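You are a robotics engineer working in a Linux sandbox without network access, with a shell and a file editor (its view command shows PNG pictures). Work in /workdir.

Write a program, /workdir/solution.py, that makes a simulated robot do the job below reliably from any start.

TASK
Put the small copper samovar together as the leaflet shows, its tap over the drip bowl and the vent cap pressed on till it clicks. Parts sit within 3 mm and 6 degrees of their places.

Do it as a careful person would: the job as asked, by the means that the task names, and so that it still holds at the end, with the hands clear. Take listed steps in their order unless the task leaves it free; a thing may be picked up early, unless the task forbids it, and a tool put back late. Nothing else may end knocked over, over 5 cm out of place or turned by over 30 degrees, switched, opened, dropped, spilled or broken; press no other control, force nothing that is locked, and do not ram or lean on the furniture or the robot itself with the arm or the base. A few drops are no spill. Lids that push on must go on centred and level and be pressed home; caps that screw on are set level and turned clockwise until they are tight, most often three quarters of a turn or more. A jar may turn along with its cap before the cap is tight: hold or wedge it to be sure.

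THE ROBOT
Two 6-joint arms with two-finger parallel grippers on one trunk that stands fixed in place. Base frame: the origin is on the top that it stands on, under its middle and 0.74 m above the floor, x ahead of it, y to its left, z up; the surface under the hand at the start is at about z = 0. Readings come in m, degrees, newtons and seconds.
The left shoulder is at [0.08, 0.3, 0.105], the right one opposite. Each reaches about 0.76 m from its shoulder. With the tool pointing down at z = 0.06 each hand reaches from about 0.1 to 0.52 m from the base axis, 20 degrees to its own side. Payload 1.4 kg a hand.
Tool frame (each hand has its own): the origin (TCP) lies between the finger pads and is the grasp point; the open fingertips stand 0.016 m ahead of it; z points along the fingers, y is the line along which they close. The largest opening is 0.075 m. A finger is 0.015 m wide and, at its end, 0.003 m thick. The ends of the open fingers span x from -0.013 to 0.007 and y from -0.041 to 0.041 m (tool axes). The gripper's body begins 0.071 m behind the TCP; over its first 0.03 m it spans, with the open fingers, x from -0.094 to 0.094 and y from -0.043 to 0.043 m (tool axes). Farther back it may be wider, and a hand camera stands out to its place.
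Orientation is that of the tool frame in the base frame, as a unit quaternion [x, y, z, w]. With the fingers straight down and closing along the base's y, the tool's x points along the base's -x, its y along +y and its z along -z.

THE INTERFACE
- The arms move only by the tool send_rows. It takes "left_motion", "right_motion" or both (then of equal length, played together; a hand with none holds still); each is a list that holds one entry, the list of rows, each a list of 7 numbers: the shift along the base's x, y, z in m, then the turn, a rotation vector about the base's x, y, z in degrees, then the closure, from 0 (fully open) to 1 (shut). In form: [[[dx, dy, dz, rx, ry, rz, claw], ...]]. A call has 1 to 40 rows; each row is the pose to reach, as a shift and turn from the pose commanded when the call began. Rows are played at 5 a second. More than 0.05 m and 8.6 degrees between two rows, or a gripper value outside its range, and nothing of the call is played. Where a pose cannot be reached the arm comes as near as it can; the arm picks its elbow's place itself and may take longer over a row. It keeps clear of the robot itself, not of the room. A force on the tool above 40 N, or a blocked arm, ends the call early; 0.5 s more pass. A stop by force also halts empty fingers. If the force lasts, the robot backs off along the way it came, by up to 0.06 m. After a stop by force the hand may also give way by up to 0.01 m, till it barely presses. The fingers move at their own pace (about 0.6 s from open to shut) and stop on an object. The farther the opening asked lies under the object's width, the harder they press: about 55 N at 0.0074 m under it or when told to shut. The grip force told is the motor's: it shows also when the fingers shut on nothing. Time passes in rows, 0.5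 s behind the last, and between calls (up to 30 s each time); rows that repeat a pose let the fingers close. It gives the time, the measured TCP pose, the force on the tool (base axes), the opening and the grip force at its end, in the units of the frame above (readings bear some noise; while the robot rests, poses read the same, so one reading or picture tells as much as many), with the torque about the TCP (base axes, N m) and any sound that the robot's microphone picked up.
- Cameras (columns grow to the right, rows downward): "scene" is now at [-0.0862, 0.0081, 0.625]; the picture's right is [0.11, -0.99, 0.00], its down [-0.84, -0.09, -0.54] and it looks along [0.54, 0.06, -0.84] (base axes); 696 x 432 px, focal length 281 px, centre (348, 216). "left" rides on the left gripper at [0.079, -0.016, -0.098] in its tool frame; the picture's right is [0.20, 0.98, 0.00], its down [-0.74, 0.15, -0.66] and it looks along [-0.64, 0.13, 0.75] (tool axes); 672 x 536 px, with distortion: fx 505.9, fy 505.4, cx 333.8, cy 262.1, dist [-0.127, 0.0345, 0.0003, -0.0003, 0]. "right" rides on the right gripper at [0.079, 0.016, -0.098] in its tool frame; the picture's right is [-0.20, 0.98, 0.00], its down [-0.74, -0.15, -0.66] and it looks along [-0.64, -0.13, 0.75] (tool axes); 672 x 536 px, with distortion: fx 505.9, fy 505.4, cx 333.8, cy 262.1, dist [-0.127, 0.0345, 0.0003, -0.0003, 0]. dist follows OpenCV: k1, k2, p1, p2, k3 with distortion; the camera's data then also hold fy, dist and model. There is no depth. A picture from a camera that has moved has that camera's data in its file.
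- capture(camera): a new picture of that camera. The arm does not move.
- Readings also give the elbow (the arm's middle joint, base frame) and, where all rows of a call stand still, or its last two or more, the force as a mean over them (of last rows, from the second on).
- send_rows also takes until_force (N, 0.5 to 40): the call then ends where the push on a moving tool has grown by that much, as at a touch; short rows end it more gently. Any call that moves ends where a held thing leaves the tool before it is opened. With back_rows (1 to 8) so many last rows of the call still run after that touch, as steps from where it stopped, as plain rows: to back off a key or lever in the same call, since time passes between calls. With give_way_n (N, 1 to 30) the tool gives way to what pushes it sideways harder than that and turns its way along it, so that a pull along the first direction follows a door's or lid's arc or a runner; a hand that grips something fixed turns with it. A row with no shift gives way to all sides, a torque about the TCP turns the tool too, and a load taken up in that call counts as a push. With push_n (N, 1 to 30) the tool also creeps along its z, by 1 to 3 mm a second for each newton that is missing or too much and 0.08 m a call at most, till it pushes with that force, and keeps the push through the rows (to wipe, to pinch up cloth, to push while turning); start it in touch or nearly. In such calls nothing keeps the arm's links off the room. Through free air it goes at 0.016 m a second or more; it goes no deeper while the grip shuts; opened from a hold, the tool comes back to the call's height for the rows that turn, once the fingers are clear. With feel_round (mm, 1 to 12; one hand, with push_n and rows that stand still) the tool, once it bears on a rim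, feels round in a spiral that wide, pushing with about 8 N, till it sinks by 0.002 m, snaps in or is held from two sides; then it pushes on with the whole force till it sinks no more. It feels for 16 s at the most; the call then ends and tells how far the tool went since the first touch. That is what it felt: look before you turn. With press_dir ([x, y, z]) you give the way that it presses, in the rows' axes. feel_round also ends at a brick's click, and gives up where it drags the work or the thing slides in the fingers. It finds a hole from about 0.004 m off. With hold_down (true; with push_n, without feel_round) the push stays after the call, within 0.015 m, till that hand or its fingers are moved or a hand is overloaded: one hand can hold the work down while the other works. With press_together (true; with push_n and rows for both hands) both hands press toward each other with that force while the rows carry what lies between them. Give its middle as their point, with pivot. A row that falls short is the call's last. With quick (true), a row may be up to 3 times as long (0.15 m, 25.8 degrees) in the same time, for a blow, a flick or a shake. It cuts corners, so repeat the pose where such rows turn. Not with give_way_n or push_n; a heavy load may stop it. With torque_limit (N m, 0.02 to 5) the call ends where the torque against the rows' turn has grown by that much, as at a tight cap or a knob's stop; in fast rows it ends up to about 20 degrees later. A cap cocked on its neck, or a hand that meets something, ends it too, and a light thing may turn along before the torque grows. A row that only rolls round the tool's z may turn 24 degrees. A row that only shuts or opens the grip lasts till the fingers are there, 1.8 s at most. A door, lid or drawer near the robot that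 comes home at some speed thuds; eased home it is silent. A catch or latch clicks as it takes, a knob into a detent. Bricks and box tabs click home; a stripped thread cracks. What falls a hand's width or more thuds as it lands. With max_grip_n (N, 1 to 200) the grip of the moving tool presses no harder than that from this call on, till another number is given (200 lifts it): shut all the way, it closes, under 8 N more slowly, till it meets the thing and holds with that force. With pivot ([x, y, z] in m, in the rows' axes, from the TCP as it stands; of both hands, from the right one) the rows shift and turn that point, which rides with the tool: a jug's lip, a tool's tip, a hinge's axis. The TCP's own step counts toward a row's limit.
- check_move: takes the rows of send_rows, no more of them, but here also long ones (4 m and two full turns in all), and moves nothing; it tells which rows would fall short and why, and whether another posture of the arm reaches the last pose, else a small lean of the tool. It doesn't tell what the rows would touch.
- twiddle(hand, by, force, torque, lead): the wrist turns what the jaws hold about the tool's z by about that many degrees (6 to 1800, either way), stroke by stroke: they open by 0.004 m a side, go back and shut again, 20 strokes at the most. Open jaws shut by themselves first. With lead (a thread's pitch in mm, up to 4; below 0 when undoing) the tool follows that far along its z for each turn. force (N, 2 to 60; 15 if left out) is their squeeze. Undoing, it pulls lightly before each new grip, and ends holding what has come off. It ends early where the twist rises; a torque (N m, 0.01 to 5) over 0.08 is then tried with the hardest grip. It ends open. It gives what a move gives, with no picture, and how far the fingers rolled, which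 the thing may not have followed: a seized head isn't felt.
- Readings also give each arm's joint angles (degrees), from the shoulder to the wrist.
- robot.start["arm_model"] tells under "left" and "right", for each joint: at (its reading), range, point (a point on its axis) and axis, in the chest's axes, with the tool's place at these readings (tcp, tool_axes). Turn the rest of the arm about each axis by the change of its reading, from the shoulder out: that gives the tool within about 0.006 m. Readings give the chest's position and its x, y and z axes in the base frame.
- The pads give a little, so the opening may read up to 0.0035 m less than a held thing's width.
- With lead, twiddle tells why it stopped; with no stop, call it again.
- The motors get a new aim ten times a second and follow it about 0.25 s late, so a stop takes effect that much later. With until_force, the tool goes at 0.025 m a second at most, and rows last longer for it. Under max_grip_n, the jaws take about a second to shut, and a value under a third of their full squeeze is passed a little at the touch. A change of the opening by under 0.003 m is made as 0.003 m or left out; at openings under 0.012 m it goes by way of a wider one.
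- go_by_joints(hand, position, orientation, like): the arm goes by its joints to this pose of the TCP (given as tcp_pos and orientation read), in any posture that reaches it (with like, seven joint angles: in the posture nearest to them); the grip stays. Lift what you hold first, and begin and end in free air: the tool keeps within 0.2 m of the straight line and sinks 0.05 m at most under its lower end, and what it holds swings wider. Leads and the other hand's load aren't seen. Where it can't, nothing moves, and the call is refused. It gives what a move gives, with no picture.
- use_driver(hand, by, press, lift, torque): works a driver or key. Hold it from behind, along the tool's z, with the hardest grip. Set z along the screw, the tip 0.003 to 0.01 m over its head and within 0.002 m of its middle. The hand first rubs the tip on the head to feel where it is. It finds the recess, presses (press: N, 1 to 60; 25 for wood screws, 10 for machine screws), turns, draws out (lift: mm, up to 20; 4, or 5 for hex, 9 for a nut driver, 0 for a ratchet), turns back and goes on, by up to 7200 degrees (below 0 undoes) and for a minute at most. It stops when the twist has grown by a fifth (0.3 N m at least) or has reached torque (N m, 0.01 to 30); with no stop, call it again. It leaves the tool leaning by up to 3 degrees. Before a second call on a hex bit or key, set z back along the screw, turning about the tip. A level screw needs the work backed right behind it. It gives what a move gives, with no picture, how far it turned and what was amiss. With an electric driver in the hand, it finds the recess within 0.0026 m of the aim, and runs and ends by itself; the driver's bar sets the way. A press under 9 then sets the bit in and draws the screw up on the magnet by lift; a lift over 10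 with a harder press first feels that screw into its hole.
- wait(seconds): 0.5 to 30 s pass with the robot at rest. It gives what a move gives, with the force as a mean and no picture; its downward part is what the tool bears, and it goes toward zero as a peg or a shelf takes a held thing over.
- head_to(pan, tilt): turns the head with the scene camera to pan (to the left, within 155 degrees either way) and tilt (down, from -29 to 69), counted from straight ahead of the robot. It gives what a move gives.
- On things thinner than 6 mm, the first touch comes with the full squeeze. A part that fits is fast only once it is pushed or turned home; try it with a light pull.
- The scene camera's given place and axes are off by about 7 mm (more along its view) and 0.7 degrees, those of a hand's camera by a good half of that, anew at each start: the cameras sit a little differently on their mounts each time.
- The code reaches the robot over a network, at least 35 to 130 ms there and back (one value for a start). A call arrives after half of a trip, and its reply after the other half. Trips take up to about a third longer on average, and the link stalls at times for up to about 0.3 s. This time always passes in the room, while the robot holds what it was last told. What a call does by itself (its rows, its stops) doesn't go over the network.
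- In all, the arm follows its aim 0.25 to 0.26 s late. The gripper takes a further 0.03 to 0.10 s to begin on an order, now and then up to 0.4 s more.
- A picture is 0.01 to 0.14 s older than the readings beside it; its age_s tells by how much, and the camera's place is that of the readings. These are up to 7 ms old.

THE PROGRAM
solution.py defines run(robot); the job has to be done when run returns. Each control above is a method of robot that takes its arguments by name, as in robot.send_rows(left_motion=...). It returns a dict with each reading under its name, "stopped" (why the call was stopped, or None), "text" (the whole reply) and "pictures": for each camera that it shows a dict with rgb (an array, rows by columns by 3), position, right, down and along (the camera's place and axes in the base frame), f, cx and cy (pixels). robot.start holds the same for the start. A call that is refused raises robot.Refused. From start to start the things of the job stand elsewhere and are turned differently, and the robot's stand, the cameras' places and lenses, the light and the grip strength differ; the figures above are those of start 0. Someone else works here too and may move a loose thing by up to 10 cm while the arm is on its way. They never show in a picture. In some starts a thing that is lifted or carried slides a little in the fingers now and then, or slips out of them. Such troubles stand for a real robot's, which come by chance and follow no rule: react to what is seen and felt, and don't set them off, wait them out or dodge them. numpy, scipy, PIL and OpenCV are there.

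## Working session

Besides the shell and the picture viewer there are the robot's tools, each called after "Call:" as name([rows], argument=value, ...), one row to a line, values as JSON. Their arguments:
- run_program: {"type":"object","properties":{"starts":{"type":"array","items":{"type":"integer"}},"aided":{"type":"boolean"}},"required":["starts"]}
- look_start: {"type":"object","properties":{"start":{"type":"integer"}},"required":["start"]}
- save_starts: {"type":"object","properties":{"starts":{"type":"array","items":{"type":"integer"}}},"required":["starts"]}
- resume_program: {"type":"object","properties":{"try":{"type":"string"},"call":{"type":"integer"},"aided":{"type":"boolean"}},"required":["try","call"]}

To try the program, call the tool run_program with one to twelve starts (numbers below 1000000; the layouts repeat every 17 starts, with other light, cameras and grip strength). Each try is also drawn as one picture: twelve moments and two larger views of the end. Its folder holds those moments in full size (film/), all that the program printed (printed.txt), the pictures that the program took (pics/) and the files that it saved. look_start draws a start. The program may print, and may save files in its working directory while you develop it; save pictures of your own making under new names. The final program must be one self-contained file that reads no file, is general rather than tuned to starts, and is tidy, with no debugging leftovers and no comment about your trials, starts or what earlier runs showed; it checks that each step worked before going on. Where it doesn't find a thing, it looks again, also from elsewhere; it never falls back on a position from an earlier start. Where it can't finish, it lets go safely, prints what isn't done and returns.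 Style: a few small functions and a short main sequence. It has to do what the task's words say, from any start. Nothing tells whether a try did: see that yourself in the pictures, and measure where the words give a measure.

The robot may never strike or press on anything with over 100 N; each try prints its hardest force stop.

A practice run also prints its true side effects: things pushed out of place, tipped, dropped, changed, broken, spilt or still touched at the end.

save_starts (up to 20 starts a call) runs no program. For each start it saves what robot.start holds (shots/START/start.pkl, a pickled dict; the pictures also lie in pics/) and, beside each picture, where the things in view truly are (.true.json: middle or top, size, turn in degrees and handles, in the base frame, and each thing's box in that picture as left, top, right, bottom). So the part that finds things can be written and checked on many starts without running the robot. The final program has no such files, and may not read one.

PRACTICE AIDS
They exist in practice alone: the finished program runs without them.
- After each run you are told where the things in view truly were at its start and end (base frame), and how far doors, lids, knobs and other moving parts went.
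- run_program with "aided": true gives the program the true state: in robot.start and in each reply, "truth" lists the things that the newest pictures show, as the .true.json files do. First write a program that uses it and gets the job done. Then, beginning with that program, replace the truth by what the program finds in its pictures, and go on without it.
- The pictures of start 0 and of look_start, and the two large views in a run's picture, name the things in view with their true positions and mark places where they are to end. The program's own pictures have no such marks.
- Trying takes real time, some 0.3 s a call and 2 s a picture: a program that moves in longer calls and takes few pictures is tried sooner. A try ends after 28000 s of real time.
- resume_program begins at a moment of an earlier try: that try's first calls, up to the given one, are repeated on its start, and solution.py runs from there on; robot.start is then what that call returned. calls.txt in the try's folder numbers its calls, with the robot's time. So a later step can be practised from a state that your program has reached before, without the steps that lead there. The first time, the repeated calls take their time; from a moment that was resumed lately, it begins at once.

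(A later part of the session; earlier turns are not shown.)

Call:
run_program(starts=[71,55,59,60,62,65], aided=true)

```text
start 71: the program ran to its end; ended at 784 s after 428 calls; force stops 0; side effects: none; picture: runs/027_start71/film.png
truly, at the start (base frame, m): iron grate middle [0.439, -0.043, 0.018], turned 56.0 degrees; brass drip bowl middle [0.12, -0.068, 0.013], turned -91.0 degrees; copper samovar tank middle [0.442, 0.091, 0.07], turned -92.0 degrees; copper samovar lid middle [0.46, -0.33, 0.02], turned -90.0 degrees; brass crown middle [0.481, -0.454, 0.024], turned -54.0 degrees; small white teapot middle [0.335, -0.567, 0.028], turned 54.0 degrees; steel tea infuser middle [0.308, -0.056, 0.026], turned -41.0 degrees; small teapot lid middle [0.112, -0.452, 0.013], turned 101.0 degrees; brass vent cap middle [0.144, -0.121, 0.009], turned 89.0 degrees; samovar foot middle [0.36, -0.19, 0.028], turned -90.0 degrees; green tray middle [0.38, -0.19, 0.01], turned -90.0 degrees; samovar leaflet middle [0.7, -0.185, 0.193], turned -89.0 degrees; brass weight of 500 g middle [0.25, 0.6, 0.039], turned 90.0 degrees; brass weight of 200 g middle [0.25, 0.658, 0.031], turned 90.0 degrees
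truly, at the end (base frame, m): brass drip bowl middle [0.292, -0.191, 0.024], turned -147.0 degrees; copper samovar tank middle [0.375, -0.19, 0.104], turned -90.0 degrees; brass tap key middle [0.317, -0.191, 0.094], turned 91.0 degrees; copper samovar lid middle [0.402, -0.191, 0.138], turned -90.0 degrees; brass crown middle [0.401, -0.19, 0.166], turned -23.0 degrees; small white teapot middle [0.4, -0.19, 0.204], turned -90.0 degrees; steel tea infuser middle [0.4, -0.19, 0.222], turned -70.0 degrees; small teapot lid middle [0.401, -0.191, 0.248], turned 118.0 degrees; brass vent cap middle [0.445, -0.191, 0.143], turned 60.0 degrees; brass weight of 500 g middle [0.25, 0.6, 0.039], turned 90.0 degrees
120 Trying again: the drip bowl is not where it was.
428 The samovar is put together.
428 calls 428 cpu 182 clock 783.9

start 55: the program ran to its end; ended at 762 s after 398 calls; force stops 0; side effects: none; picture: runs/027_start55/film.png
truly, at the start (base frame, m): iron grate middle [0.317, 0.134, 0.018], turned 70.0 degrees; brass drip bowl middle [0.146, 0.153, 0.013], turned 130.0 degrees; copper samovar tank middle [0.401, 0.285, 0.07], turned -92.0 degrees; brass tap key middle [0.57, -0.192, 0.022], turned 177.0 degrees; copper samovar lid middle [0.46, -0.13, 0.02], turned -90.0 degrees; brass crown middle [0.433, -0.257, 0.024], turned -16.0 degrees; small white teapot middle [0.272, -0.222, 0.034], turned -1.0 degrees; steel tea infuser middle [0.458, 0.139, 0.026], turned 107.0 degrees; small teapot lid middle [0.374, -0.341, 0.013], turned 94.0 degrees; brass vent cap middle [0.178, -0.166, 0.009], turned -125.0 degrees; samovar foot middle [0.36, 0.01, 0.028], turned -90.0 degrees; green tray middle [0.38, 0.01, 0.01],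 turned -90.0 degrees; samovar leaflet middle [0.706, -0.003, 0.193], turned -91.0 degrees
truly, at the end (base frame, m): brass drip bowl middle [0.292, 0.01, 0.024], turned 101.0 degrees; copper samovar tank middle [0.374, 0.01, 0.104], turned -89.0 degrees; brass tap key middle [0.317, 0.009, 0.094], turned -88.0 degrees; copper samovar lid middle [0.401, 0.011, 0.138], turned -90.0 degrees; brass crown middle [0.401, 0.01, 0.166], turned 15.0 degrees; small white teapot middle [0.4, 0.01, 0.204], turned -91.0 degrees; steel tea infuser middle [0.4, 0.01, 0.222], turned 89.0 degrees; small teapot lid middle [0.401, 0.01, 0.248], turned 124.0 degrees; brass vent cap middle [0.444, 0.011, 0.143], turned -141.0 degrees
351 Trying again: the teapot lid does not show in the fingers.
361 Trying again: the teapot lid does not show in the fingers.
398 The samovar is put together.
398 calls 398 cpu 169 clock 762.1

start 59: the program ran to its end; ended at 748 s after 396 calls; force stops 0; side effects: none; picture: runs/027_start59/film.png
truly, at the start (base frame, m): iron grate middle [0.143, -0.022, 0.012], turned 117.0 degrees; brass drip bowl middle [0.28, 0.365, 0.013], turned 57.0 degrees; copper samovar tank middle [0.459, 0.202, 0.07], turned -7.0 degrees; brass tap key middle [0.045, -0.078, 0.022], turned 0.0 degrees; copper samovar lid middle [0.46, -0.13, 0.02], turned -90.0 degrees; brass crown middle [0.45, -0.247, 0.024], turned 149.0 degrees; small white teapot middle [0.345, -0.205, 0.034], turned -90.0 degrees; steel tea infuser middle [0.297, 0.183, 0.026], turned -90.0 degrees; small teapot lid middle [0.562, -0.184, 0.016], turned -180.0 degrees; brass vent cap middle [0.194, -0.22, 0.009], turned -15.0 degrees; samovar foot middle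 [0.36, 0.01, 0.028], turned -90.0 degrees; green tray middle [0.38, 0.01, 0.01], turned -90.0 degrees; samovar leaflet middle [0.698, -0.015, 0.193], turned -90.0 degrees
truly, at the end (base frame, m): brass drip bowl middle [0.292, 0.01, 0.024], turned -19.0 degrees; copper samovar tank middle [0.373, 0.011, 0.104], turned -91.0 degrees; brass tap key middle [0.316, 0.011, 0.094], turned -90.0 degrees; copper samovar lid middle [0.4, 0.009, 0.138], turned -91.0 degrees; brass crown middle [0.4, 0.011, 0.166], turned 179.0 degrees; small white teapot middle [0.399, 0.01, 0.204], turned -90.0 degrees; steel tea infuser middle [0.398, 0.01, 0.222], turned -121.0 degrees; small teapot lid middle [0.398, 0.011, 0.248], turned -135.0 degrees; brass vent cap middle [0.443, 0.009, 0.143], turned -31.0 degrees
396 The samovar is put together.
396 calls 396 cpu 163 clock 748.4

start 60: the program ran to its end; ended at 776 s after 405 calls; force stops 0; side effects: none; picture: runs/027_start60/film.png
truly, at the start (base frame, m): iron grate middle [0.292, 0.153, 0.018], turned -77.0 degrees; brass drip bowl middle [0.229, 0.356, 0.013], turned 31.0 degrees; copper samovar tank middle [0.462, 0.27, 0.07], turned -63.0 degrees; brass tap key middle [0.517, -0.023, 0.028], turned -168.0 degrees; copper samovar lid middle [0.46, -0.13, 0.02], turned -90.0 degrees; brass crown middle [0.325, -0.371, 0.018], turned -21.0 degrees; small white teapot middle [0.345, -0.205, 0.034], turned -90.0 degrees; steel tea infuser middle [0.168, 0.099, 0.02], turned 39.0 degrees; small teapot lid middle [0.144, -0.191, 0.013], turned 22.0 degrees; brass vent cap middle [0.502, -0.228, 0.015], turned -92.0 degrees; samovar foot middle [0.36, 0.01, 0.028], turned -90.0 degrees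; green tray middle [0.38, 0.01, 0.01], turned -90.0 degrees; samovar leaflet middle [0.696, -0.002, 0.193], turned -93.0 degrees
truly, at the end (base frame, m): brass drip bowl middle [0.292, 0.011, 0.024], turned -59.0 degrees; copper samovar tank middle [0.374, 0.01, 0.104], turned -90.0 degrees; brass tap key middle [0.317, 0.01, 0.094], turned -90.0 degrees; copper samovar lid middle [0.402, 0.01, 0.138], turned -90.0 degrees; brass crown middle [0.4, 0.01, 0.166], turned 39.0 degrees; small white teapot middle [0.401, 0.009, 0.204], turned -90.0 degrees; steel tea infuser middle [0.402, 0.01, 0.222], turned 10.0 degrees; small teapot lid middle [0.403, 0.01, 0.248], turned 68.0 degrees
405 The samovar is put together.
405 calls 405 cpu 209 clock 776.0

start 62: the program ran to its end; ended at 757 s after 385 calls; force stops 0; side effects: none; picture: runs/027_start62/film.png
truly, at the start (base frame, m): iron grate middle [0.3, 0.11, 0.018], turned -94.0 degrees; brass drip bowl middle [0.285, 0.187, 0.019], turned 138.0 degrees; copper samovar tank middle [0.455, 0.19, 0.07], turned -88.0 degrees; brass tap key middle [0.555, -0.137, 0.022], turned 19.0 degrees; copper samovar lid middle [0.46, -0.13, 0.02], turned -90.0 degrees; brass crown middle [0.353, -0.365, 0.018], turned -66.0 degrees; small white teapot middle [0.345, -0.205, 0.034], turned -90.0 degrees; steel tea infuser middle [0.151, 0.157, 0.02], turned 138.0 degrees; small teapot lid middle [0.117, -0.069, 0.013], turned -176.0 degrees; brass vent cap middle [0.494, 0.002, 0.015], turned -140.0 degrees; samovar foot middle [0.36, 0.01, 0.028], turned -90.0 degrees; green tray middle [0.38, 0.01, 0.01], turned -90.0 degrees; samovar leaflet middle [0.692, -0.006, 0.193], turned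 -92.0 degrees
truly, at the end (base frame, m): brass drip bowl middle [0.292, 0.011, 0.024], turned 108.0 degrees; copper samovar tank middle [0.375, 0.01, 0.104], turned -89.0 degrees; brass tap key middle [0.317, 0.009, 0.094], turned 91.0 degrees; copper samovar lid middle [0.402, 0.01, 0.138], turned -92.0 degrees; brass crown middle [0.401, 0.01, 0.166], turned -5.0 degrees; small white teapot middle [0.401, 0.009, 0.204], turned -90.0 degrees; steel tea infuser middle [0.402, 0.01, 0.222], turned 108.0 degrees; small teapot lid middle [0.402, 0.01, 0.248], turned -130.0 degrees; brass vent cap middle [0.445, 0.008, 0.143], turned 171.0 degrees
170 Trying again: the tap key is not where it was.
385 The samovar is put together.
385 calls 385 cpu 220 clock 757.2

start 65: the program ran to its end; ended at 878 s after 439 calls; force stops 0; side effects: none; picture: runs/027_start65/film.png
truly, at the start (base frame, m): iron grate middle [0.148, 0.013, 0.012], turned 93.0 degrees; brass drip bowl middle [0.267, 0.358, 0.019], turned -149.0 degrees; copper samovar tank middle [0.431, 0.417, 0.07], turned 168.0 degrees; brass tap key middle [0.202, -0.002, 0.022], turned -98.0 degrees; copper samovar lid middle [0.46, -0.03, 0.02], turned -90.0 degrees; brass crown middle [0.47, -0.15, 0.024], turned -90.0 degrees; small white teapot middle [0.345, -0.105, 0.034], turned -90.0 degrees; steel tea infuser middle [0.185, 0.146, 0.02], turned 26.0 degrees; small teapot lid middle [0.45, -0.271, 0.013], turned -152.0 degrees; brass vent cap middle [0.374, 0.2, 0.015], turned 173.0 degrees; samovar foot middle [0.36, 0.11, 0.028], turned -90.0 degrees; green tray middle [0.38, 0.11, 0.01], turned -90.0 degrees; samovar leaflet middle [0.699, 0.114, 0.193],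 turned -88.0 degrees
truly, at the end (base frame, m): brass drip bowl middle [0.292, 0.111, 0.024], turned 136.0 degrees; copper samovar tank middle [0.373, 0.11, 0.104], turned -90.0 degrees; brass tap key middle [0.316, 0.11, 0.094], turned -90.0 degrees; copper samovar lid middle [0.401, 0.11, 0.138], turned -91.0 degrees; brass crown middle [0.399, 0.111, 0.166], turned -62.0 degrees; small white teapot middle [0.399, 0.111, 0.204], turned -90.0 degrees; steel tea infuser middle [0.4, 0.11, 0.222], turned 87.0 degrees; small teapot lid middle [0.401, 0.11, 0.248], turned -120.0 degrees
153 Trying again: stopped in row 1 (left hand): the held thing left the tool; the commanded pose is now the measur
376 Trying again: the teapot lid does not stay where it was seen.
439 The samovar is put together.
439 calls 439 cpu 280 clock 878.0
```

```bash
cd /workdir; ls; cat build.sh; wc -l src/*.py solution.py; awk 'length > 120 {print FILENAME": "FNR": "length}' src/*.py
```

```text
__pycache__
build.sh
dev
pics
runs
shots
show_true.py
solution.py
src
start0
#!/bin/bash
# build.sh [dev files...]: src/*.py + given dev files -> solution.py
cd /workdir; cat src/[0-9]*.py > solution.py; for f in "$@"; do cat dev/$f.py >> solution.py; done; python3 -m py_compile solution.py
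   204 src/1_geometry.py
   160 src/2_parts.py
   149 src/3_vision.py
    73 src/4_survey.py
   184 src/4_z_arm.py
   150 src/5_belief.py
   216 src/6_plan.py
   225 src/7_eyes.py
   244 src/8_job.py
    15 src/9_main.py
  1697 solution.py
  3317 total
src/2_parts.py: 131: 121
src/4_survey.py: 40: 123
src/4_z_arm.py: 80: 122
src/5_belief.py: 61: 121
src/6_plan.py: 35: 121
```

```bash
cd /workdir; cat src/1_geometry.py src/2_parts.py src/3_vision.py
```

```text
"""Puts the small copper samovar together, in the order of its leaflet.

Every part has a small solid model whose outline is fitted to the pictures. One Kalman filter holds where the parts
are and how far each arm and hand camera lies from its readings. A planner picks the hand, the grip and the way.
Lengths are in m (models in mm), angles in radians, and poses are 4 x 4 matrices in the base frame.
"""
from collections import namedtuple
from contextlib import suppress
from itertools import chain, product

import cv2
import numpy as np
from numpy.linalg import inv, norm
from scipy.linalg import block_diag
from scipy.sparse.csgraph import dijkstra
from scipy.spatial import ConvexHull, cKDTree
from scipy.spatial.transform import Rotation

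MM, DEG = 1e-3, np.pi / 180
X, Y, Z = range(3)


class Trouble(Exception):
    """A step did not work out."""


# ---------------------------------------------------------------- poses

def unit(v):
    return v / np.maximum(norm(v, axis=-1, keepdims=True), 1e-12)


def pose(p=(0, 0, 0), R=np.eye(3)):
    T = np.zeros(np.broadcast_shapes(np.shape(p)[:-1], np.shape(R)[:-2]) + (4, 4))
    T[..., :3, :3], T[..., :3, 3], T[..., 3, 3] = R, p, 1
    return T


def shift(x=0., y=0., z=0.):
    return pose(np.stack(np.broadcast_arrays(x, y, z), -1))


def turn(axis, angle):
    T = shift(np.zeros(np.shape(angle)))
    i, j = (axis + 1) % 3, (axis + 2) % 3
    T[..., i, i] = T[..., j, j] = np.cos(angle)
    T[..., j, i], T[..., i, j] = np.sin(angle), -np.sin(angle)
    return T


def apply(T, points):
    return points @ T[..., :3, :3].swapaxes(-1, -2) + T[..., None, :3, 3]


def nudge(step):
    """The pose for a shift and a rotation vector; twist undoes it."""
    return pose(step[..., :3], Rotation.from_rotvec(step[..., 3:]).as_matrix())


def twist(T):
    return np.concatenate([T[..., :3, 3], Rotation.from_matrix(T[..., :3, :3]).as_rotvec()], -1)


def adjoint(T):
    """Carries small twists out of the frame T."""
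    R = T[:3, :3]
    return np.block([[R, np.cross(T[:3, 3], R.T).T], [0 * R, R]])


def spread(mm, degrees):
    """The covariance of a pose, from its standard deviations."""
    return np.diag(np.r_[np.ones(3) * mm * MM, np.ones(3) * degrees * DEG] ** 2)


def yaw_of(T):
    return np.arctan2(T[1, 0] - T[0, 1], T[0, 0] + T[1, 1])


def tilt_of(T):
    return np.arccos(np.clip(T[..., 2, 2], -1, 1))


def upright(T):
    return pose(T[:3, 3]) @ turn(Z, yaw_of(T))


# ---------------------------------------------------------------- solids

def ring(radius, step):
    a = np.linspace(0, 2 * np.pi, max(8, int(2 * np.pi * radius / step)), endpoint=False)
    return np.c_[np.cos(a), np.sin(a), 0 * a]


def between(a, b, step):
    n = max(1, round(norm(b - a) / step))
    return a + np.outer((np.arange(n) + .5) / n, b - a)


class Lathe:
    """A turned solid. Its profile (r, z) runs counterclockwise; a third number says whether that ring shows."""

    def __init__(self, profile, at=(0, 0, 0), axis=(0, 0, 1)):
        self.rz = np.array([p[:2] for p in profile]) * MM
        z = unit(np.array(axis, float))
        x = unit(np.cross([0, 1, 0] if abs(z[1]) < .9 else [0, 0, 1], z))
        self.T = pose(np.array(at) * MM, np.c_[x, np.cross(z, x), z])
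        self.back = inv(self.T)
        self.run = np.diff(self.rz, axis=0)
        self.normal = unit(self.run[:, ::-1] * [1, -1])
        bend = (self.normal[1:] * self.normal[:-1]).sum(1)
        self.shows = [p[2] if len(p) > 2 else b < .82 for p, b in zip(profile[1:], bend)]

    def cloud(self, step):
        rings = np.vstack([self.rz] + [between(a, b, step) for a, b in zip(self.rz, self.rz[1:])])
        return apply(self.T, np.vstack([ring(r, step) * r + [0, 0, z] for r, z in rings]))

    def edges(self, eye, step):
        """Points and directions of the lines that face the eye."""
        e = apply(self.back, eye)[0]
        points, ways = [], []
        for i, (r, z) in enumerate(self.rz[1:-1]):
            u = ring(r, step)
            a, b = (nr * (u @ e - r) + nz * (e[2] - z) > 0 for nr, nz in self.normal[i:i + 2])
            u = u[a | b if self.shows[i] else a ^ b]
            points.append(u * r + [0, 0, z])
            ways.append(u[:, [1, 0, 2]] * [-1, 1, 0])
        for (r, z), (dr, dz), (nr, nz) in zip(self.rz, self.run, self.normal):
            cos = (nr * r + nz * (z - e[2])) / max(nr * norm(e[:2]), 1e-9)
            if nr > .05 and abs(cos) < .97 and np.hypot(dr, dz) > step / 2:
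                for a in np.arctan2(e[1], e[0]) + np.arccos(cos) * np.array([1, -1]):
                    u = np.array([np.cos(a), np.sin(a), 0])
                    start, way = r * u + [0, 0, z], dr * u + [0, 0, dz]
                    points.append(between(start, start + way, step))
                    ways.append(unit(way) + 0 * points[-1])
        return apply(self.T, np.vstack(points)), np.vstack(ways) @ self.T[:3, :3].T

    def hit(self, eye, points):
        """How far along each ray from the eye to a point the solid is first met (1 is at the point)."""
        e = apply(self.back, eye)[0]
        v = (apply(self.back, points) - e)[:, None]
        (nr, nz), (r0, z0) = self.normal.T, self.rz[:-1].T
        k0, k1 = nr * r0 - nz * (e[2] - z0), -nz * v[..., 2]
        a = nr ** 2 * (v[..., :2] ** 2).sum(-1) - k1 ** 2
        b = nr ** 2 * (v[..., :2] @ e[:2]) - k0 * k1
        root = np.sqrt(np.maximum(b * b - a * (nr ** 2 * (e[:2] @ e[:2]) - k0 ** 2), 0))
        t = np.array([-b + root, -b - root]) / np.where(abs(a) < 1e-14, 1e-14, a)
        met = e + t[..., None] * v
        dr, dz = np.hypot(met[..., 0], met[..., 1]) - r0, met[..., 2] - z0
        along = (dr * self.run[:, 0] + dz * self.run[:, 1]) / (self.run ** 2).sum(1)
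        real = (t > 0) & (along >= 0) & (along <= 1) & (abs(nr * dr + nz * dz) < 1e-6)
        return np.where(real, t, np.inf).min((0, 2))


class Block:
    """The convex hull of some corners; one that isn't drawn only hides what lies behind it."""

    def __init__(self, corners, drawn=True):
        hull = ConvexHull(np.array(corners) * MM)
        self.corners, self.faces, self.planes = hull.points, hull.simplices, hull.equations
        self.lines = [(np.delete(face, k), i, j) for i, face in enumerate(self.faces)
                      for k, j in enumerate(hull.neighbors[i])
                      if drawn and i < j and self.planes[i, :3] @ self.planes[j, :3] < .9995]

    def cloud(self, step):
        faces = self.corners[self.faces]
        return np.vstack([self.corners] + [between(a, p, step) for a, b, c in faces for p in between(b, c, step)])

    def edges(self, eye, step):
        front = self.planes @ np.r_[eye, 1] > 0
        points, ways = [np.zeros((0, 3))], [np.zeros((0, 3))]
        for (a, b), i, j in self.lines:
            if front[i] ^ front[j] or front[i] and self.planes[i, :3] @ self.planes[j, :3] < .5:
                points.append(between(self.corners[a], self.corners[b], step))
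                ways.append(unit(self.corners[b] - self.corners[a]) + 0 * points[-1])
        return np.vstack(points), np.vstack(ways)

    def hit(self, eye, points):
        rate = (points - eye) @ self.planes[:, :3].T
        t = -(self.planes @ np.r_[eye, 1]) / np.where(abs(rate) < 1e-12, 1e-12, rate)
        enter, leave = np.where(rate < 0, t, -np.inf).max(1), np.where(rate >= 0, t, np.inf).min(1)
        return np.where((enter < leave) & (enter > 0), enter, np.inf)


def box(xs, ys, zs, drawn=False):
    return Block([(x, y, z) for x in xs for y in ys for z in zs], drawn)


def tube(radius, *path):
    lengths = norm(np.diff(path, axis=0), axis=1)
    return [Lathe([(0, 0), (radius, 0, 0), (radius, n, 0), (0, n)], a, np.subtract(b, a))
            for a, b, n in zip(path, path[1:], lengths)]


def hidden(solids, eye, points):
    limit = 1 - .7 * MM / norm(points - eye, axis=1)
    return np.any([solid.hit(eye, points) < limit for solid in solids], 0)


def cloud(solids, step):
    """Points on the surface, about one in each cube of that size."""
    points = np.vstack([solid.cloud(step) for solid in solids])
    return points[np.unique(np.round(points / step), axis=0, return_index=True)[1]]


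# ---------------------------------------------------------------- the samovar's parts

TRAY_FLOOR, WIDEST, TAKE, LET_GO = 6 * MM, 75 * MM, 13 * MM, 10 * MM
HEADINGS = np.arange(24) * 15 * DEG
TURNS = turn(Z, HEADINGS)


class Part:
    """A part's frame stands at the middle of its underside; on the finished samovar all x axes point to the back.

    Its mark is a patch of colour: a tint, a radius and a height. It sits at seat on its parent and first meets it
    entry above that; from there it may still have to snap down. It is taken across width (for each of the HEADINGS,
    0 where it can't be), with the fingertips at one of the heights in tips. It is the same after each 1 / folds of a
    turn, and if it can lie on its side, its axis is then lying high.
    """

    def __init__(self, name, solids, mark, parent=None, seat=(0, 0, 0), entry=0, width=0, tips=(0,),
                 folds=len(HEADINGS), lying=0, snap=0):
        self.name, self.solids, self.parent, self.folds = name, solids, parent, folds
        self.mark = mark[0], mark[1] * MM, mark[2] * MM
        self.seat, self.entry, self.snap, self.lying = np.array(seat) * MM, entry * MM, snap * MM, lying * MM
        self.widths = np.resize(width, len(HEADINGS)) * MM
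        self.gaps = self.widths + TAKE
        self.cloud, self.sparse = cloud(solids, 2.5 * MM), cloud(solids, 12 * MM)
        self.middle = np.array([0, 0, self.cloud[:, 2].max() / 2])
        self.radius = norm(self.cloud[:, :2], axis=1).max()
        self.turns = TURNS[::len(HEADINGS) // folds]
        pitches = np.arange(-80, 131, 10) if lying else np.arange(-40, 71, 10)
        pitch, tip = (grid.ravel() for grid in np.meshgrid(pitches * DEG, np.array(tips) * MM))
        beyond = 4 * MM * abs(np.sin(pitch)) ** (4 if lying else 1)
        height = tip + 6 * MM * abs(np.sin(pitch)) + np.where(pitch < np.pi / 2, beyond, 4 * MM) * np.cos(pitch)
        grips = shift(z=height) @ turn(Y, np.pi - pitch)
        self.grips = TURNS @ grips[:, None] @ shift(z=beyond - 14 * MM)[:, None]
        self.awkward = np.minimum(((pitch - 15 * DEG) / (35 * DEG)) ** 2, 4) + (tip > tip[0])
        self.failed, self.doubt = np.zeros((2, *self.grips.shape[:2])), np.zeros((6, 6))
        self.T, self.base, self.decoys = None, None, []
        self.sure = self.missed = self.flat = self.fast = False
        self.leans = np.r_[[shift()], pose(self.middle) @ TURNS[::4] @ turn(Y, 13 * DEG) @ inv(TURNS[::4])
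                           @ pose(-self.middle)]
        self.sides = TURNS[:24 * (lying > 0)] @ shift(z=self.lying) @ turn(Y, np.pi / 2) @ pose(-self.middle)
        self.rests = np.r_[self.leans, TURNS[1:12 * (folds == 2)]]

    def where(self):
        """Its pose T counts from its base: the arm that holds it, the parent that it sits on, or nothing."""
        return self.base.where() @ self.T if self.base else self.T

    def bounds(self):
        return apply(self.where(), self.middle)[0], self.radius

    @property
    def known(self):
        return self.T is not None and (not self.fast or self.parent.known)

    @property
    def held(self):
        return self.base not in (None, self.parent)

    @property
    def seated(self):
        return self.base is self.parent

    @property
    def done(self):
        return self.seated and not self.snap

    def home(self):
        """Where it belongs: on its parent as that now stands, and turned like the foot."""
        if not self.parent:
            return upright(self.T)
        under = self.parent.home()
        return pose(apply(self.parent.where() if self.parent.seated else under, self.seat)[0], under[:3, :3])

    def stray(self, mm, degrees, rise=.3, tilt=.2):
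        """A covariance for its pose; a turn that can't be seen is left out."""
        return spread(np.r_[mm, mm, rise], np.r_[tilt, tilt, degrees if self.folds < len(HEADINGS) else 0])


def foot_solids():
    return [Lathe([(0, 0), (62, 0), (62, 3.3), (49.2, 3.3), (48, 8.1, 1), (34.2, 14.9, 0), (31.2, 21.8, 0),
                   (31.2, 41.1, 0), (33, 43.4), (25.8, 43.4, 1), (24.3, 41.6, 1), (24.3, 22), (0, 22)]),
            Lathe([(0, 0), (34, 0), (34, 3.3), (20.3, 3.3), (20.3, 9.1), (19.8, 9.1), (17.6, 7.5), (17.6, 3.3),
                   (0, 3.3)], (-108, 0, 0)),
            box((-50, -85), (-26, 26), (0, 4.8))]


def tank_solids():
    solids = [Lathe([(0, 0), (24.2, 0), (24.2, 5), (44.2, 19.3, 0), (53.4, 35.9, 0), (56.1, 53, 0), (56.1, 79.2),
                     (58.6, 79.2), (58.6, 89.5), (54.9, 89.5), (54.9, 50), (40, 25), (19.8, 25), (19.8, 125.5, 0),
                     (16.7, 127.6, 1), (16.7, 60), (0, 60)]),
              Lathe([(0, 25.3), (9.8, 25.3), (9.8, 45.1), (6.2, 45.1, 1), (5, 43.7, 1), (5, 32), (0, 32)], (-84, 0, 0)),
              *tube(3.9, (-50, 0, 36.1), (-78, 0, 36.1)),
              *tube(3.7, (-90, 0, 33.3), (-101.6, 0, 30.9), (-107.2, 0, 27.9), (-107.2, 0, 16.2))]
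    for y in (1, -1):
        solids.append(Lathe([(0, -19), (5.5, -19), (5.5, 19), (0, 19)], (0, 78.9 * y, 76.7), (1, 0, 0)))
        for x in (17, -17):
            solids += tube(2.2, (x, 53 * y, 55.1), (x, 74.6 * y, 59.7), (x, 78.9 * y, 73))
    return solids


def key_solids():
    corners = np.arange(7) * 2 * np.pi / 7
    return [Lathe([(0, 0), (3.6, 0), (4.5, 1.8), (4.5, 14), (8.9, 14), (8.9, 16.9), (3, 19.9), (0, 19.9)]),
            Block([(x, 14.6 * np.sin(a), 30.8 + 12.6 * np.cos(a)) for x in (-2.8, 2.8) for a in corners])]


def lid_solids():
    knob = [(0, 8), (2.4, 8), (6.7, 15.8, 0), (7, 22.1), (2.8, 26.3), (0, 26.3)]
    return [Lathe([(20.5, 23.4), (20.5, 0), (54, 0), (54, 5.4), (60, 5.4), (60, 8.4), (26, 10.4), (26, 23.4),
                   (20.5, 23.4), (20.5, 0)]),
            Lathe(knob, (0, 47, 0)), Lathe(knob, (0, -47, 0)),
            Lathe([(0, 8), (4, 8), (4, 16.7), (0, 16.7)], (43, 0, 0))]


def teapot_solids():
    return [Lathe([(0, 0), (22, 0), (22, 7.7), (30.6, 15.3, 0), (36.7, 23, 1), (36.6, 31.4, 1), (34, 39.3, 0),
                   (23, 45.3), (23, 51.2, 1), (23, 54.6, 1), (23, 55.4, 0), (19.6, 55.4), (18.5, 54, 0), (18.5, 43.6),
                   (30, 30), (0, 12)]),
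            *tube(4.4, (0, 33, 22.3), (0, 49.7, 29.6), (0, 54.3, 45.3), (0, 62, 51.3)),
            *tube(3.9, (0, -28, 41), (0, -51.5, 45.3), (0, -58.9, 40.3), (0, -60.2, 29.5), (0, -55.1, 21.5),
                  (0, -33, 17.4))]


def samovar():
    """The parts in the leaflet's order."""
    foot = Part('foot', foot_solids(), ('warm', 62, 15), folds=1)
    grate = Part('grate', [Lathe([(0, 0), (23, 0), (23, 3.8), (6, 3.8), (6, 20.8), (5, 22), (0, 22)])],
                 ('dark', 23, 4), foot, (0, 0, 22), entry=22, width=12, tips=(8, 13))
    bowl = Part('drip bowl', [Lathe([(0, 0), (15.8, 0), (15.8, 6.8), (27, 13.4), (27, 25.3), (24.4, 25.3), (24.4, 12.6),
                                     (0, 10)])],
                ('brass', 27, 20), foot, (-108, 0, 4), entry=6, width=54, tips=(10, 15))
    tank = Part('tank', tank_solids(), ('warm', 62, 70), foot, (0, 0, 34), entry=10, width=39.6, tips=(94, 106), folds=1)
    key = Part('tap key', key_solids(), ('brass', 13, 24), tank, (-84, 0, 32), entry=14,
               width=[28, 0, 0, 0, 0, 0, 5.6, 0, 0, 0, 0, 0], tips=(21, 28), folds=2, lying=6)
    lid = Part('lid', lid_solids(), ('warm', 60, 9), tank, (0, 0, 84), entry=44, width=52, tips=(12,), folds=1)
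    cap = Part('vent cap', [Lathe([(0, 9), (4.3, 9, 0), (4.3, 1.5, 1), (5.6, 0, 0), (7.6, 0), (7.6, 13.8), (3, 18),
                                   (0, 18)])],
               ('brass', 8, 11), lid, (43, 0, 12), entry=5, width=15.2, tips=(4, 7), lying=7.6, snap=3)
    crown = Part('crown', [Lathe([(16.2, 28), (16.2, 20), (21.4, 20), (21.4, 0), (25.8, 0), (25.8, 20, 0), (29.8, 26),
                                  (29.8, 35.9), (24.8, 35.9), (23, 33.8), (23, 28), (16.2, 28), (16.2, 20)])],
                 ('brass', 32, 24), tank, (0, 0, 108), entry=20, width=59.6, tips=(20, 25))
    teapot = Part('teapot', teapot_solids(), ('pale', 37, 35),
                  crown, (0, 0, 28), entry=8, width=46, tips=(46.5,), folds=1)
    infuser = Part('infuser', [Lathe([(0, 0), (17.1, 0), (17.8, .6), (17.8, 29.4), (23, 29.4), (23, 38.4), (16, 38.4),
                                      (14.8, 36.2), (14.8, 2.7), (0, 2.7)])],
                   ('pale', 23, 33), teapot, (0, 0, 26), entry=30, width=46, tips=(30.5,))
    top = Part('teapot lid', [Lathe([(0, 0), (13.5, 0), (13.5, 5.6), (23, 5.6), (23, 7.6), (5.8, 13), (6.8, 22.5),
                                     (3.9, 25.5), (0, 25.5)])],
               ('blue', 7, 19), infuser, (0, 0, 33), entry=6, width=13.6, tips=(13,))
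    return [foot, grate, bowl, tank, key, lid, cap, crown, teapot, infuser, top]


def furniture():
    """The tray's rim, the wooden block on it, and the ledge with the leaflet, from the tray's middle."""
    rim = [box((x - 4, x + 4), (-310, 310), (0, 15)) for x in (-161, 161)]
    rim += [box((-165, 165), (y - 4, y + 4), (0, 15)) for y in (-306, 306)]
    leaflet = Block([(x, y, z) for x, z in ((225, 60), (245, 60), (420, 325)) for y in (-260, 260)])
    return np.vstack([cloud(rim + [box((-129, -91), (-144, -107), (0, 21))], 3 * MM),
                      cloud([box((208, 260), (-600, 600), (0, 60)), leaflet], 12 * MM)])


# ---------------------------------------------------------------- fitting models to pictures

# The share of an outline that meets edges, the log odds for that, the pose, what the edges tell of it, the turn taken.
Fit = namedtuple('Fit', 'score merit T told turn')


class View:
    """A picture with its lens and its edges."""
    COUNT, SHARP, WORTH = 60, .7, 2

    def __init__(self, picture):
        self.rgb = np.asarray(picture['rgb'], np.float32)
        self.size = np.array(self.rgb.shape[1::-1])
        self.f = np.array([picture['f'], picture.get('fy', picture['f'])])
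        self.centre = np.array([picture['cx'], picture['cy']])
        self.dist = np.array(picture.get('dist', np.zeros(5)), float)
        axes = np.c_[picture['right'], picture['down'], picture['along']]
        self.T = pose(picture['position'], Rotation.from_matrix(axes).as_matrix())
        smooth = cv2.GaussianBlur(16 * np.sqrt(self.rgb + 10), (0, 0), .8)
        self.gx, self.gy = cv2.Sobel(smooth, -1, 1, 0, scale=.125), cv2.Sobel(smooth, -1, 0, 1, scale=.125)
        self.bearings = np.array([self.evidence(a) for a in np.arange(8) * np.pi / 8])

    def evidence(self, angle):
        """A half-size map of the edges that face this way, less what clutter alone would give."""
        c, s = np.float32([np.cos(angle), np.sin(angle)])
        across, along = norm(c * self.gx + s * self.gy, axis=-1), norm(c * self.gy - s * self.gx, axis=-1)
        edges = cv2.pyrDown(cv2.dilate(self.sureness(across, along), np.ones((3, 3))))
        return edges - .6 * cv2.blur(edges, (15, 15))

    @staticmethod
    def sureness(across, along):
        clean = np.maximum(across - 2 * along, 0) ** 2
        return clean / (clean + 9)

    def project(self, points):
        x, y = (points[:, :2] / np.maximum(points[:, 2:], .01)).T
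        k1, k2, p1, p2, k3 = self.dist
        r2 = np.minimum(x * x + y * y, 1.5)
        g = 1 + r2 * (k1 + r2 * (k2 + r2 * k3)) + 2 * (p1 * y + p2 * x)
        return np.c_[x * g + p2 * r2, y * g + p1 * r2] * self.f + self.centre

    def shows(self, points):
        px = self.project(points)
        return ((px > 3) & (px < self.size - 4)).all(1) & (points[:, 2] > .02)

    def outline(self, solids, T, screens=(), gap=4):
        """The visible lines of solids at T (camera frame), as points and directions about gap pixels apart."""
        eye = inv(T)[:3, 3]
        points, ways = (np.vstack(x) for x in zip(*(s.edges(eye, gap * norm(eye) / self.f[0]) for s in solids)))
        keep = self.shows(apply(T, points))
        for others, at in [(solids, T), *screens]:
            back = inv(at)
            keep[keep] = ~hidden(others, back[:3, 3], apply(back @ T, points[keep]))
        return points[keep], ways[keep]

    def share(self, solids, T, screens):
        """How much of the outline the screens leave in view."""
        return len(self.outline(solids, T, screens)[0]) / max(len(self.outline(solids, T)[0]), 1)

    def trace(self, T, points, ways):
        """The pixels of outline points, and the normals there."""
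        px = self.project(apply(T, points))
        tangent = unit(self.project(apply(T, points + 1e-4 * ways)) - px)
        return px, tangent[:, ::-1] * [1, -1]

    def rates(self, T, points, normals):
        """How many pixels the points move along their normals for a twist of the solid."""
        seen = apply(T, points)
        g = normals * self.f / seen[:, 2:]
        g = np.c_[g, -(g * seen[:, :2]).sum(1) / seen[:, 2]] @ T[:3, :3]
        return np.c_[g, np.cross(points, g)]

    def snap(self, px, normals, sigma):
        """The way along each normal to the likeliest edge, and a weight for it."""
        steps = np.arange(-int(2.5 * sigma + 2), int(2.5 * sigma + 2) + 1)
        at = np.float32(px[:, None] + steps[:, None] * normals[:, None])
        gx, gy = (cv2.remap(g, at[..., 0], at[..., 1], cv2.INTER_LINEAR) for g in (self.gx, self.gy))
        nx, ny = normals.T[..., None, None]
        across, along = norm(gx * nx + gy * ny, axis=-1), norm(gy * nx - gx * ny, axis=-1)
        a, b, c = across[:, :-2], across[:, 1:-1], across[:, 2:]
        way = steps[1:-1] + np.clip(.5 * (a - c) / np.minimum(a - 2 * b + c, -1e-6), -1, 1)
        weight = ((b >= a) & (b > c)) * self.sureness(b, along[:, 1:-1]) * np.exp(-.5 * (way / sigma) ** 2)
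        best = np.arange(len(px)), weight.argmax(1)
        return way[best], weight[best]

    def slide(self, px, normals, reach):
        """How well an outline meets the edges for each shift within reach pixels, and those shifts."""
        r = int(reach / 2) + 1
        maps = np.pad(self.bearings, ((0, 0), (r, r), (r, r)))
        facing = np.round(np.arctan2(normals[:, 1], normals[:, 0]) * 8 / np.pi).astype(int) % 8
        total = sum(maps[k, v:v + 2 * r + 1, u:u + 2 * r + 1] for (u, v), k in zip(np.int32(px / 2 + .5), facing))
        return total / (len(px) + 10), 2 * np.stack(np.meshgrid(*[np.arange(-r, r + 1)] * 2), -1)

    def refine(self, solids, T, guess, stiffness, screens):
        """Pulls the outline onto the edges, against a spring toward the guess. Near points count as one."""
        for i, sigma in enumerate((3, 3, 2, 2, 1.3, 1.3, 1, 1)):
            if i % 3 == 0:
                points, ways = self.outline(solids, T, screens)
            if len(points) < 15:
                return Fit(0., -np.inf, T, 0 * stiffness, None)
            px, normals = self.trace(T, points, ways)
            way, weight = self.snap(px, normals, sigma)
            J, count = self.rates(T, points, normals), 1 / (1 / len(points) + 1 / self.COUNT)
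            pull = J.T * weight * count / len(points) / (self.SHARP * sigma) ** 2
            T = T @ nudge(np.linalg.solve(pull @ J + stiffness, pull @ way - stiffness @ twist(inv(guess) @ T)))
        score, miss = weight.sum() / (len(weight) + 5), twist(inv(guess) @ T)
        return Fit(score, self.WORTH * count * (score - .3) - miss @ stiffness @ miss / 2, T, pull @ J, None)

    def hunches(self, solids, middle, guess, cov, screens):
        """Rough poses at which the outline meets edges, each with a score."""
        seen = apply(guess, middle)[0]
        ray, far = unit(seen) @ guess[:3, :3], norm(seen)
        J = np.r_[self.rates(guess, np.array([middle, middle]), np.eye(2)), [np.r_[ray, np.cross(middle, ray)]]]
        S = J @ cov @ J.T
        gain, layers = cov @ J.T @ inv(S), int(50 * S[2, 2] ** .5 / far + .5)
        rarity = inv(S + np.diag([2, 2, (.02 * far) ** 2]))
        for depth in np.arange(-layers, layers + 1) * .04 * far:
            T = guess @ nudge(gain @ [0, 0, depth])
            points, ways = self.outline(solids, T, screens, 6)
            if len(points) >= 10:
                score, moves = self.slide(*self.trace(T, points, ways), 3.5 * max(S[0, 0], S[1, 1]) ** .5 + 2)
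                moves = np.dstack([moves, np.full(score.shape, depth)])
                score = score - .004 * (moves @ rarity * moves).sum(-1)
                peaks = score >= cv2.dilate(score, np.ones((5, 5)))
                for k in np.argsort(-score[peaks])[:3]:
                    yield score[peaks][k], guess @ nudge(gain @ moves[peaks][k])

    def facing(self, solids, T, screens, angles=np.arange(90) * 4 * DEG):
        """The turn about its axis at which the smaller solids on a body meet edges best, and by what margin."""
        turns, scores = turn(Z, angles), []
        for other in T @ turns:
            points, ways = self.outline(solids[1:], other, [*screens, (solids[:1], T)], 3)
            scores.append((self.snap(*self.trace(other, points, ways), 2)[1] - .35).sum() if len(points) else 0)
        best = np.argmax(scores)
        rivals = np.cos(angles - angles[best]) < np.cos(np.ptp(angles) / 16)
        return turns[best], scores[best] - np.max(scores, where=rivals, initial=0)

    def locate(self, solids, middle, guess, cov, screens=(), turns=np.eye(4)[None], tries=4):
        """The best fit near the guess, or near the guess after one of the turns; with the turn that it took."""
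        found = []
        for other in turns:
            back = adjoint(inv(other))
            start, doubt = guess @ other, back @ cov @ back.T
            found += [(score, T, start, inv(doubt), other)
                      for score, T in self.hunches(solids, middle, start, doubt, screens)]
        found = [(1, guess, guess, inv(cov), np.eye(4))] + sorted(found, key=lambda f: -f[0])[:tries]
        return max([self.refine(solids, *f[1:4], screens)._replace(turn=f[4]) for f in found], key=lambda f: f.merit)
```

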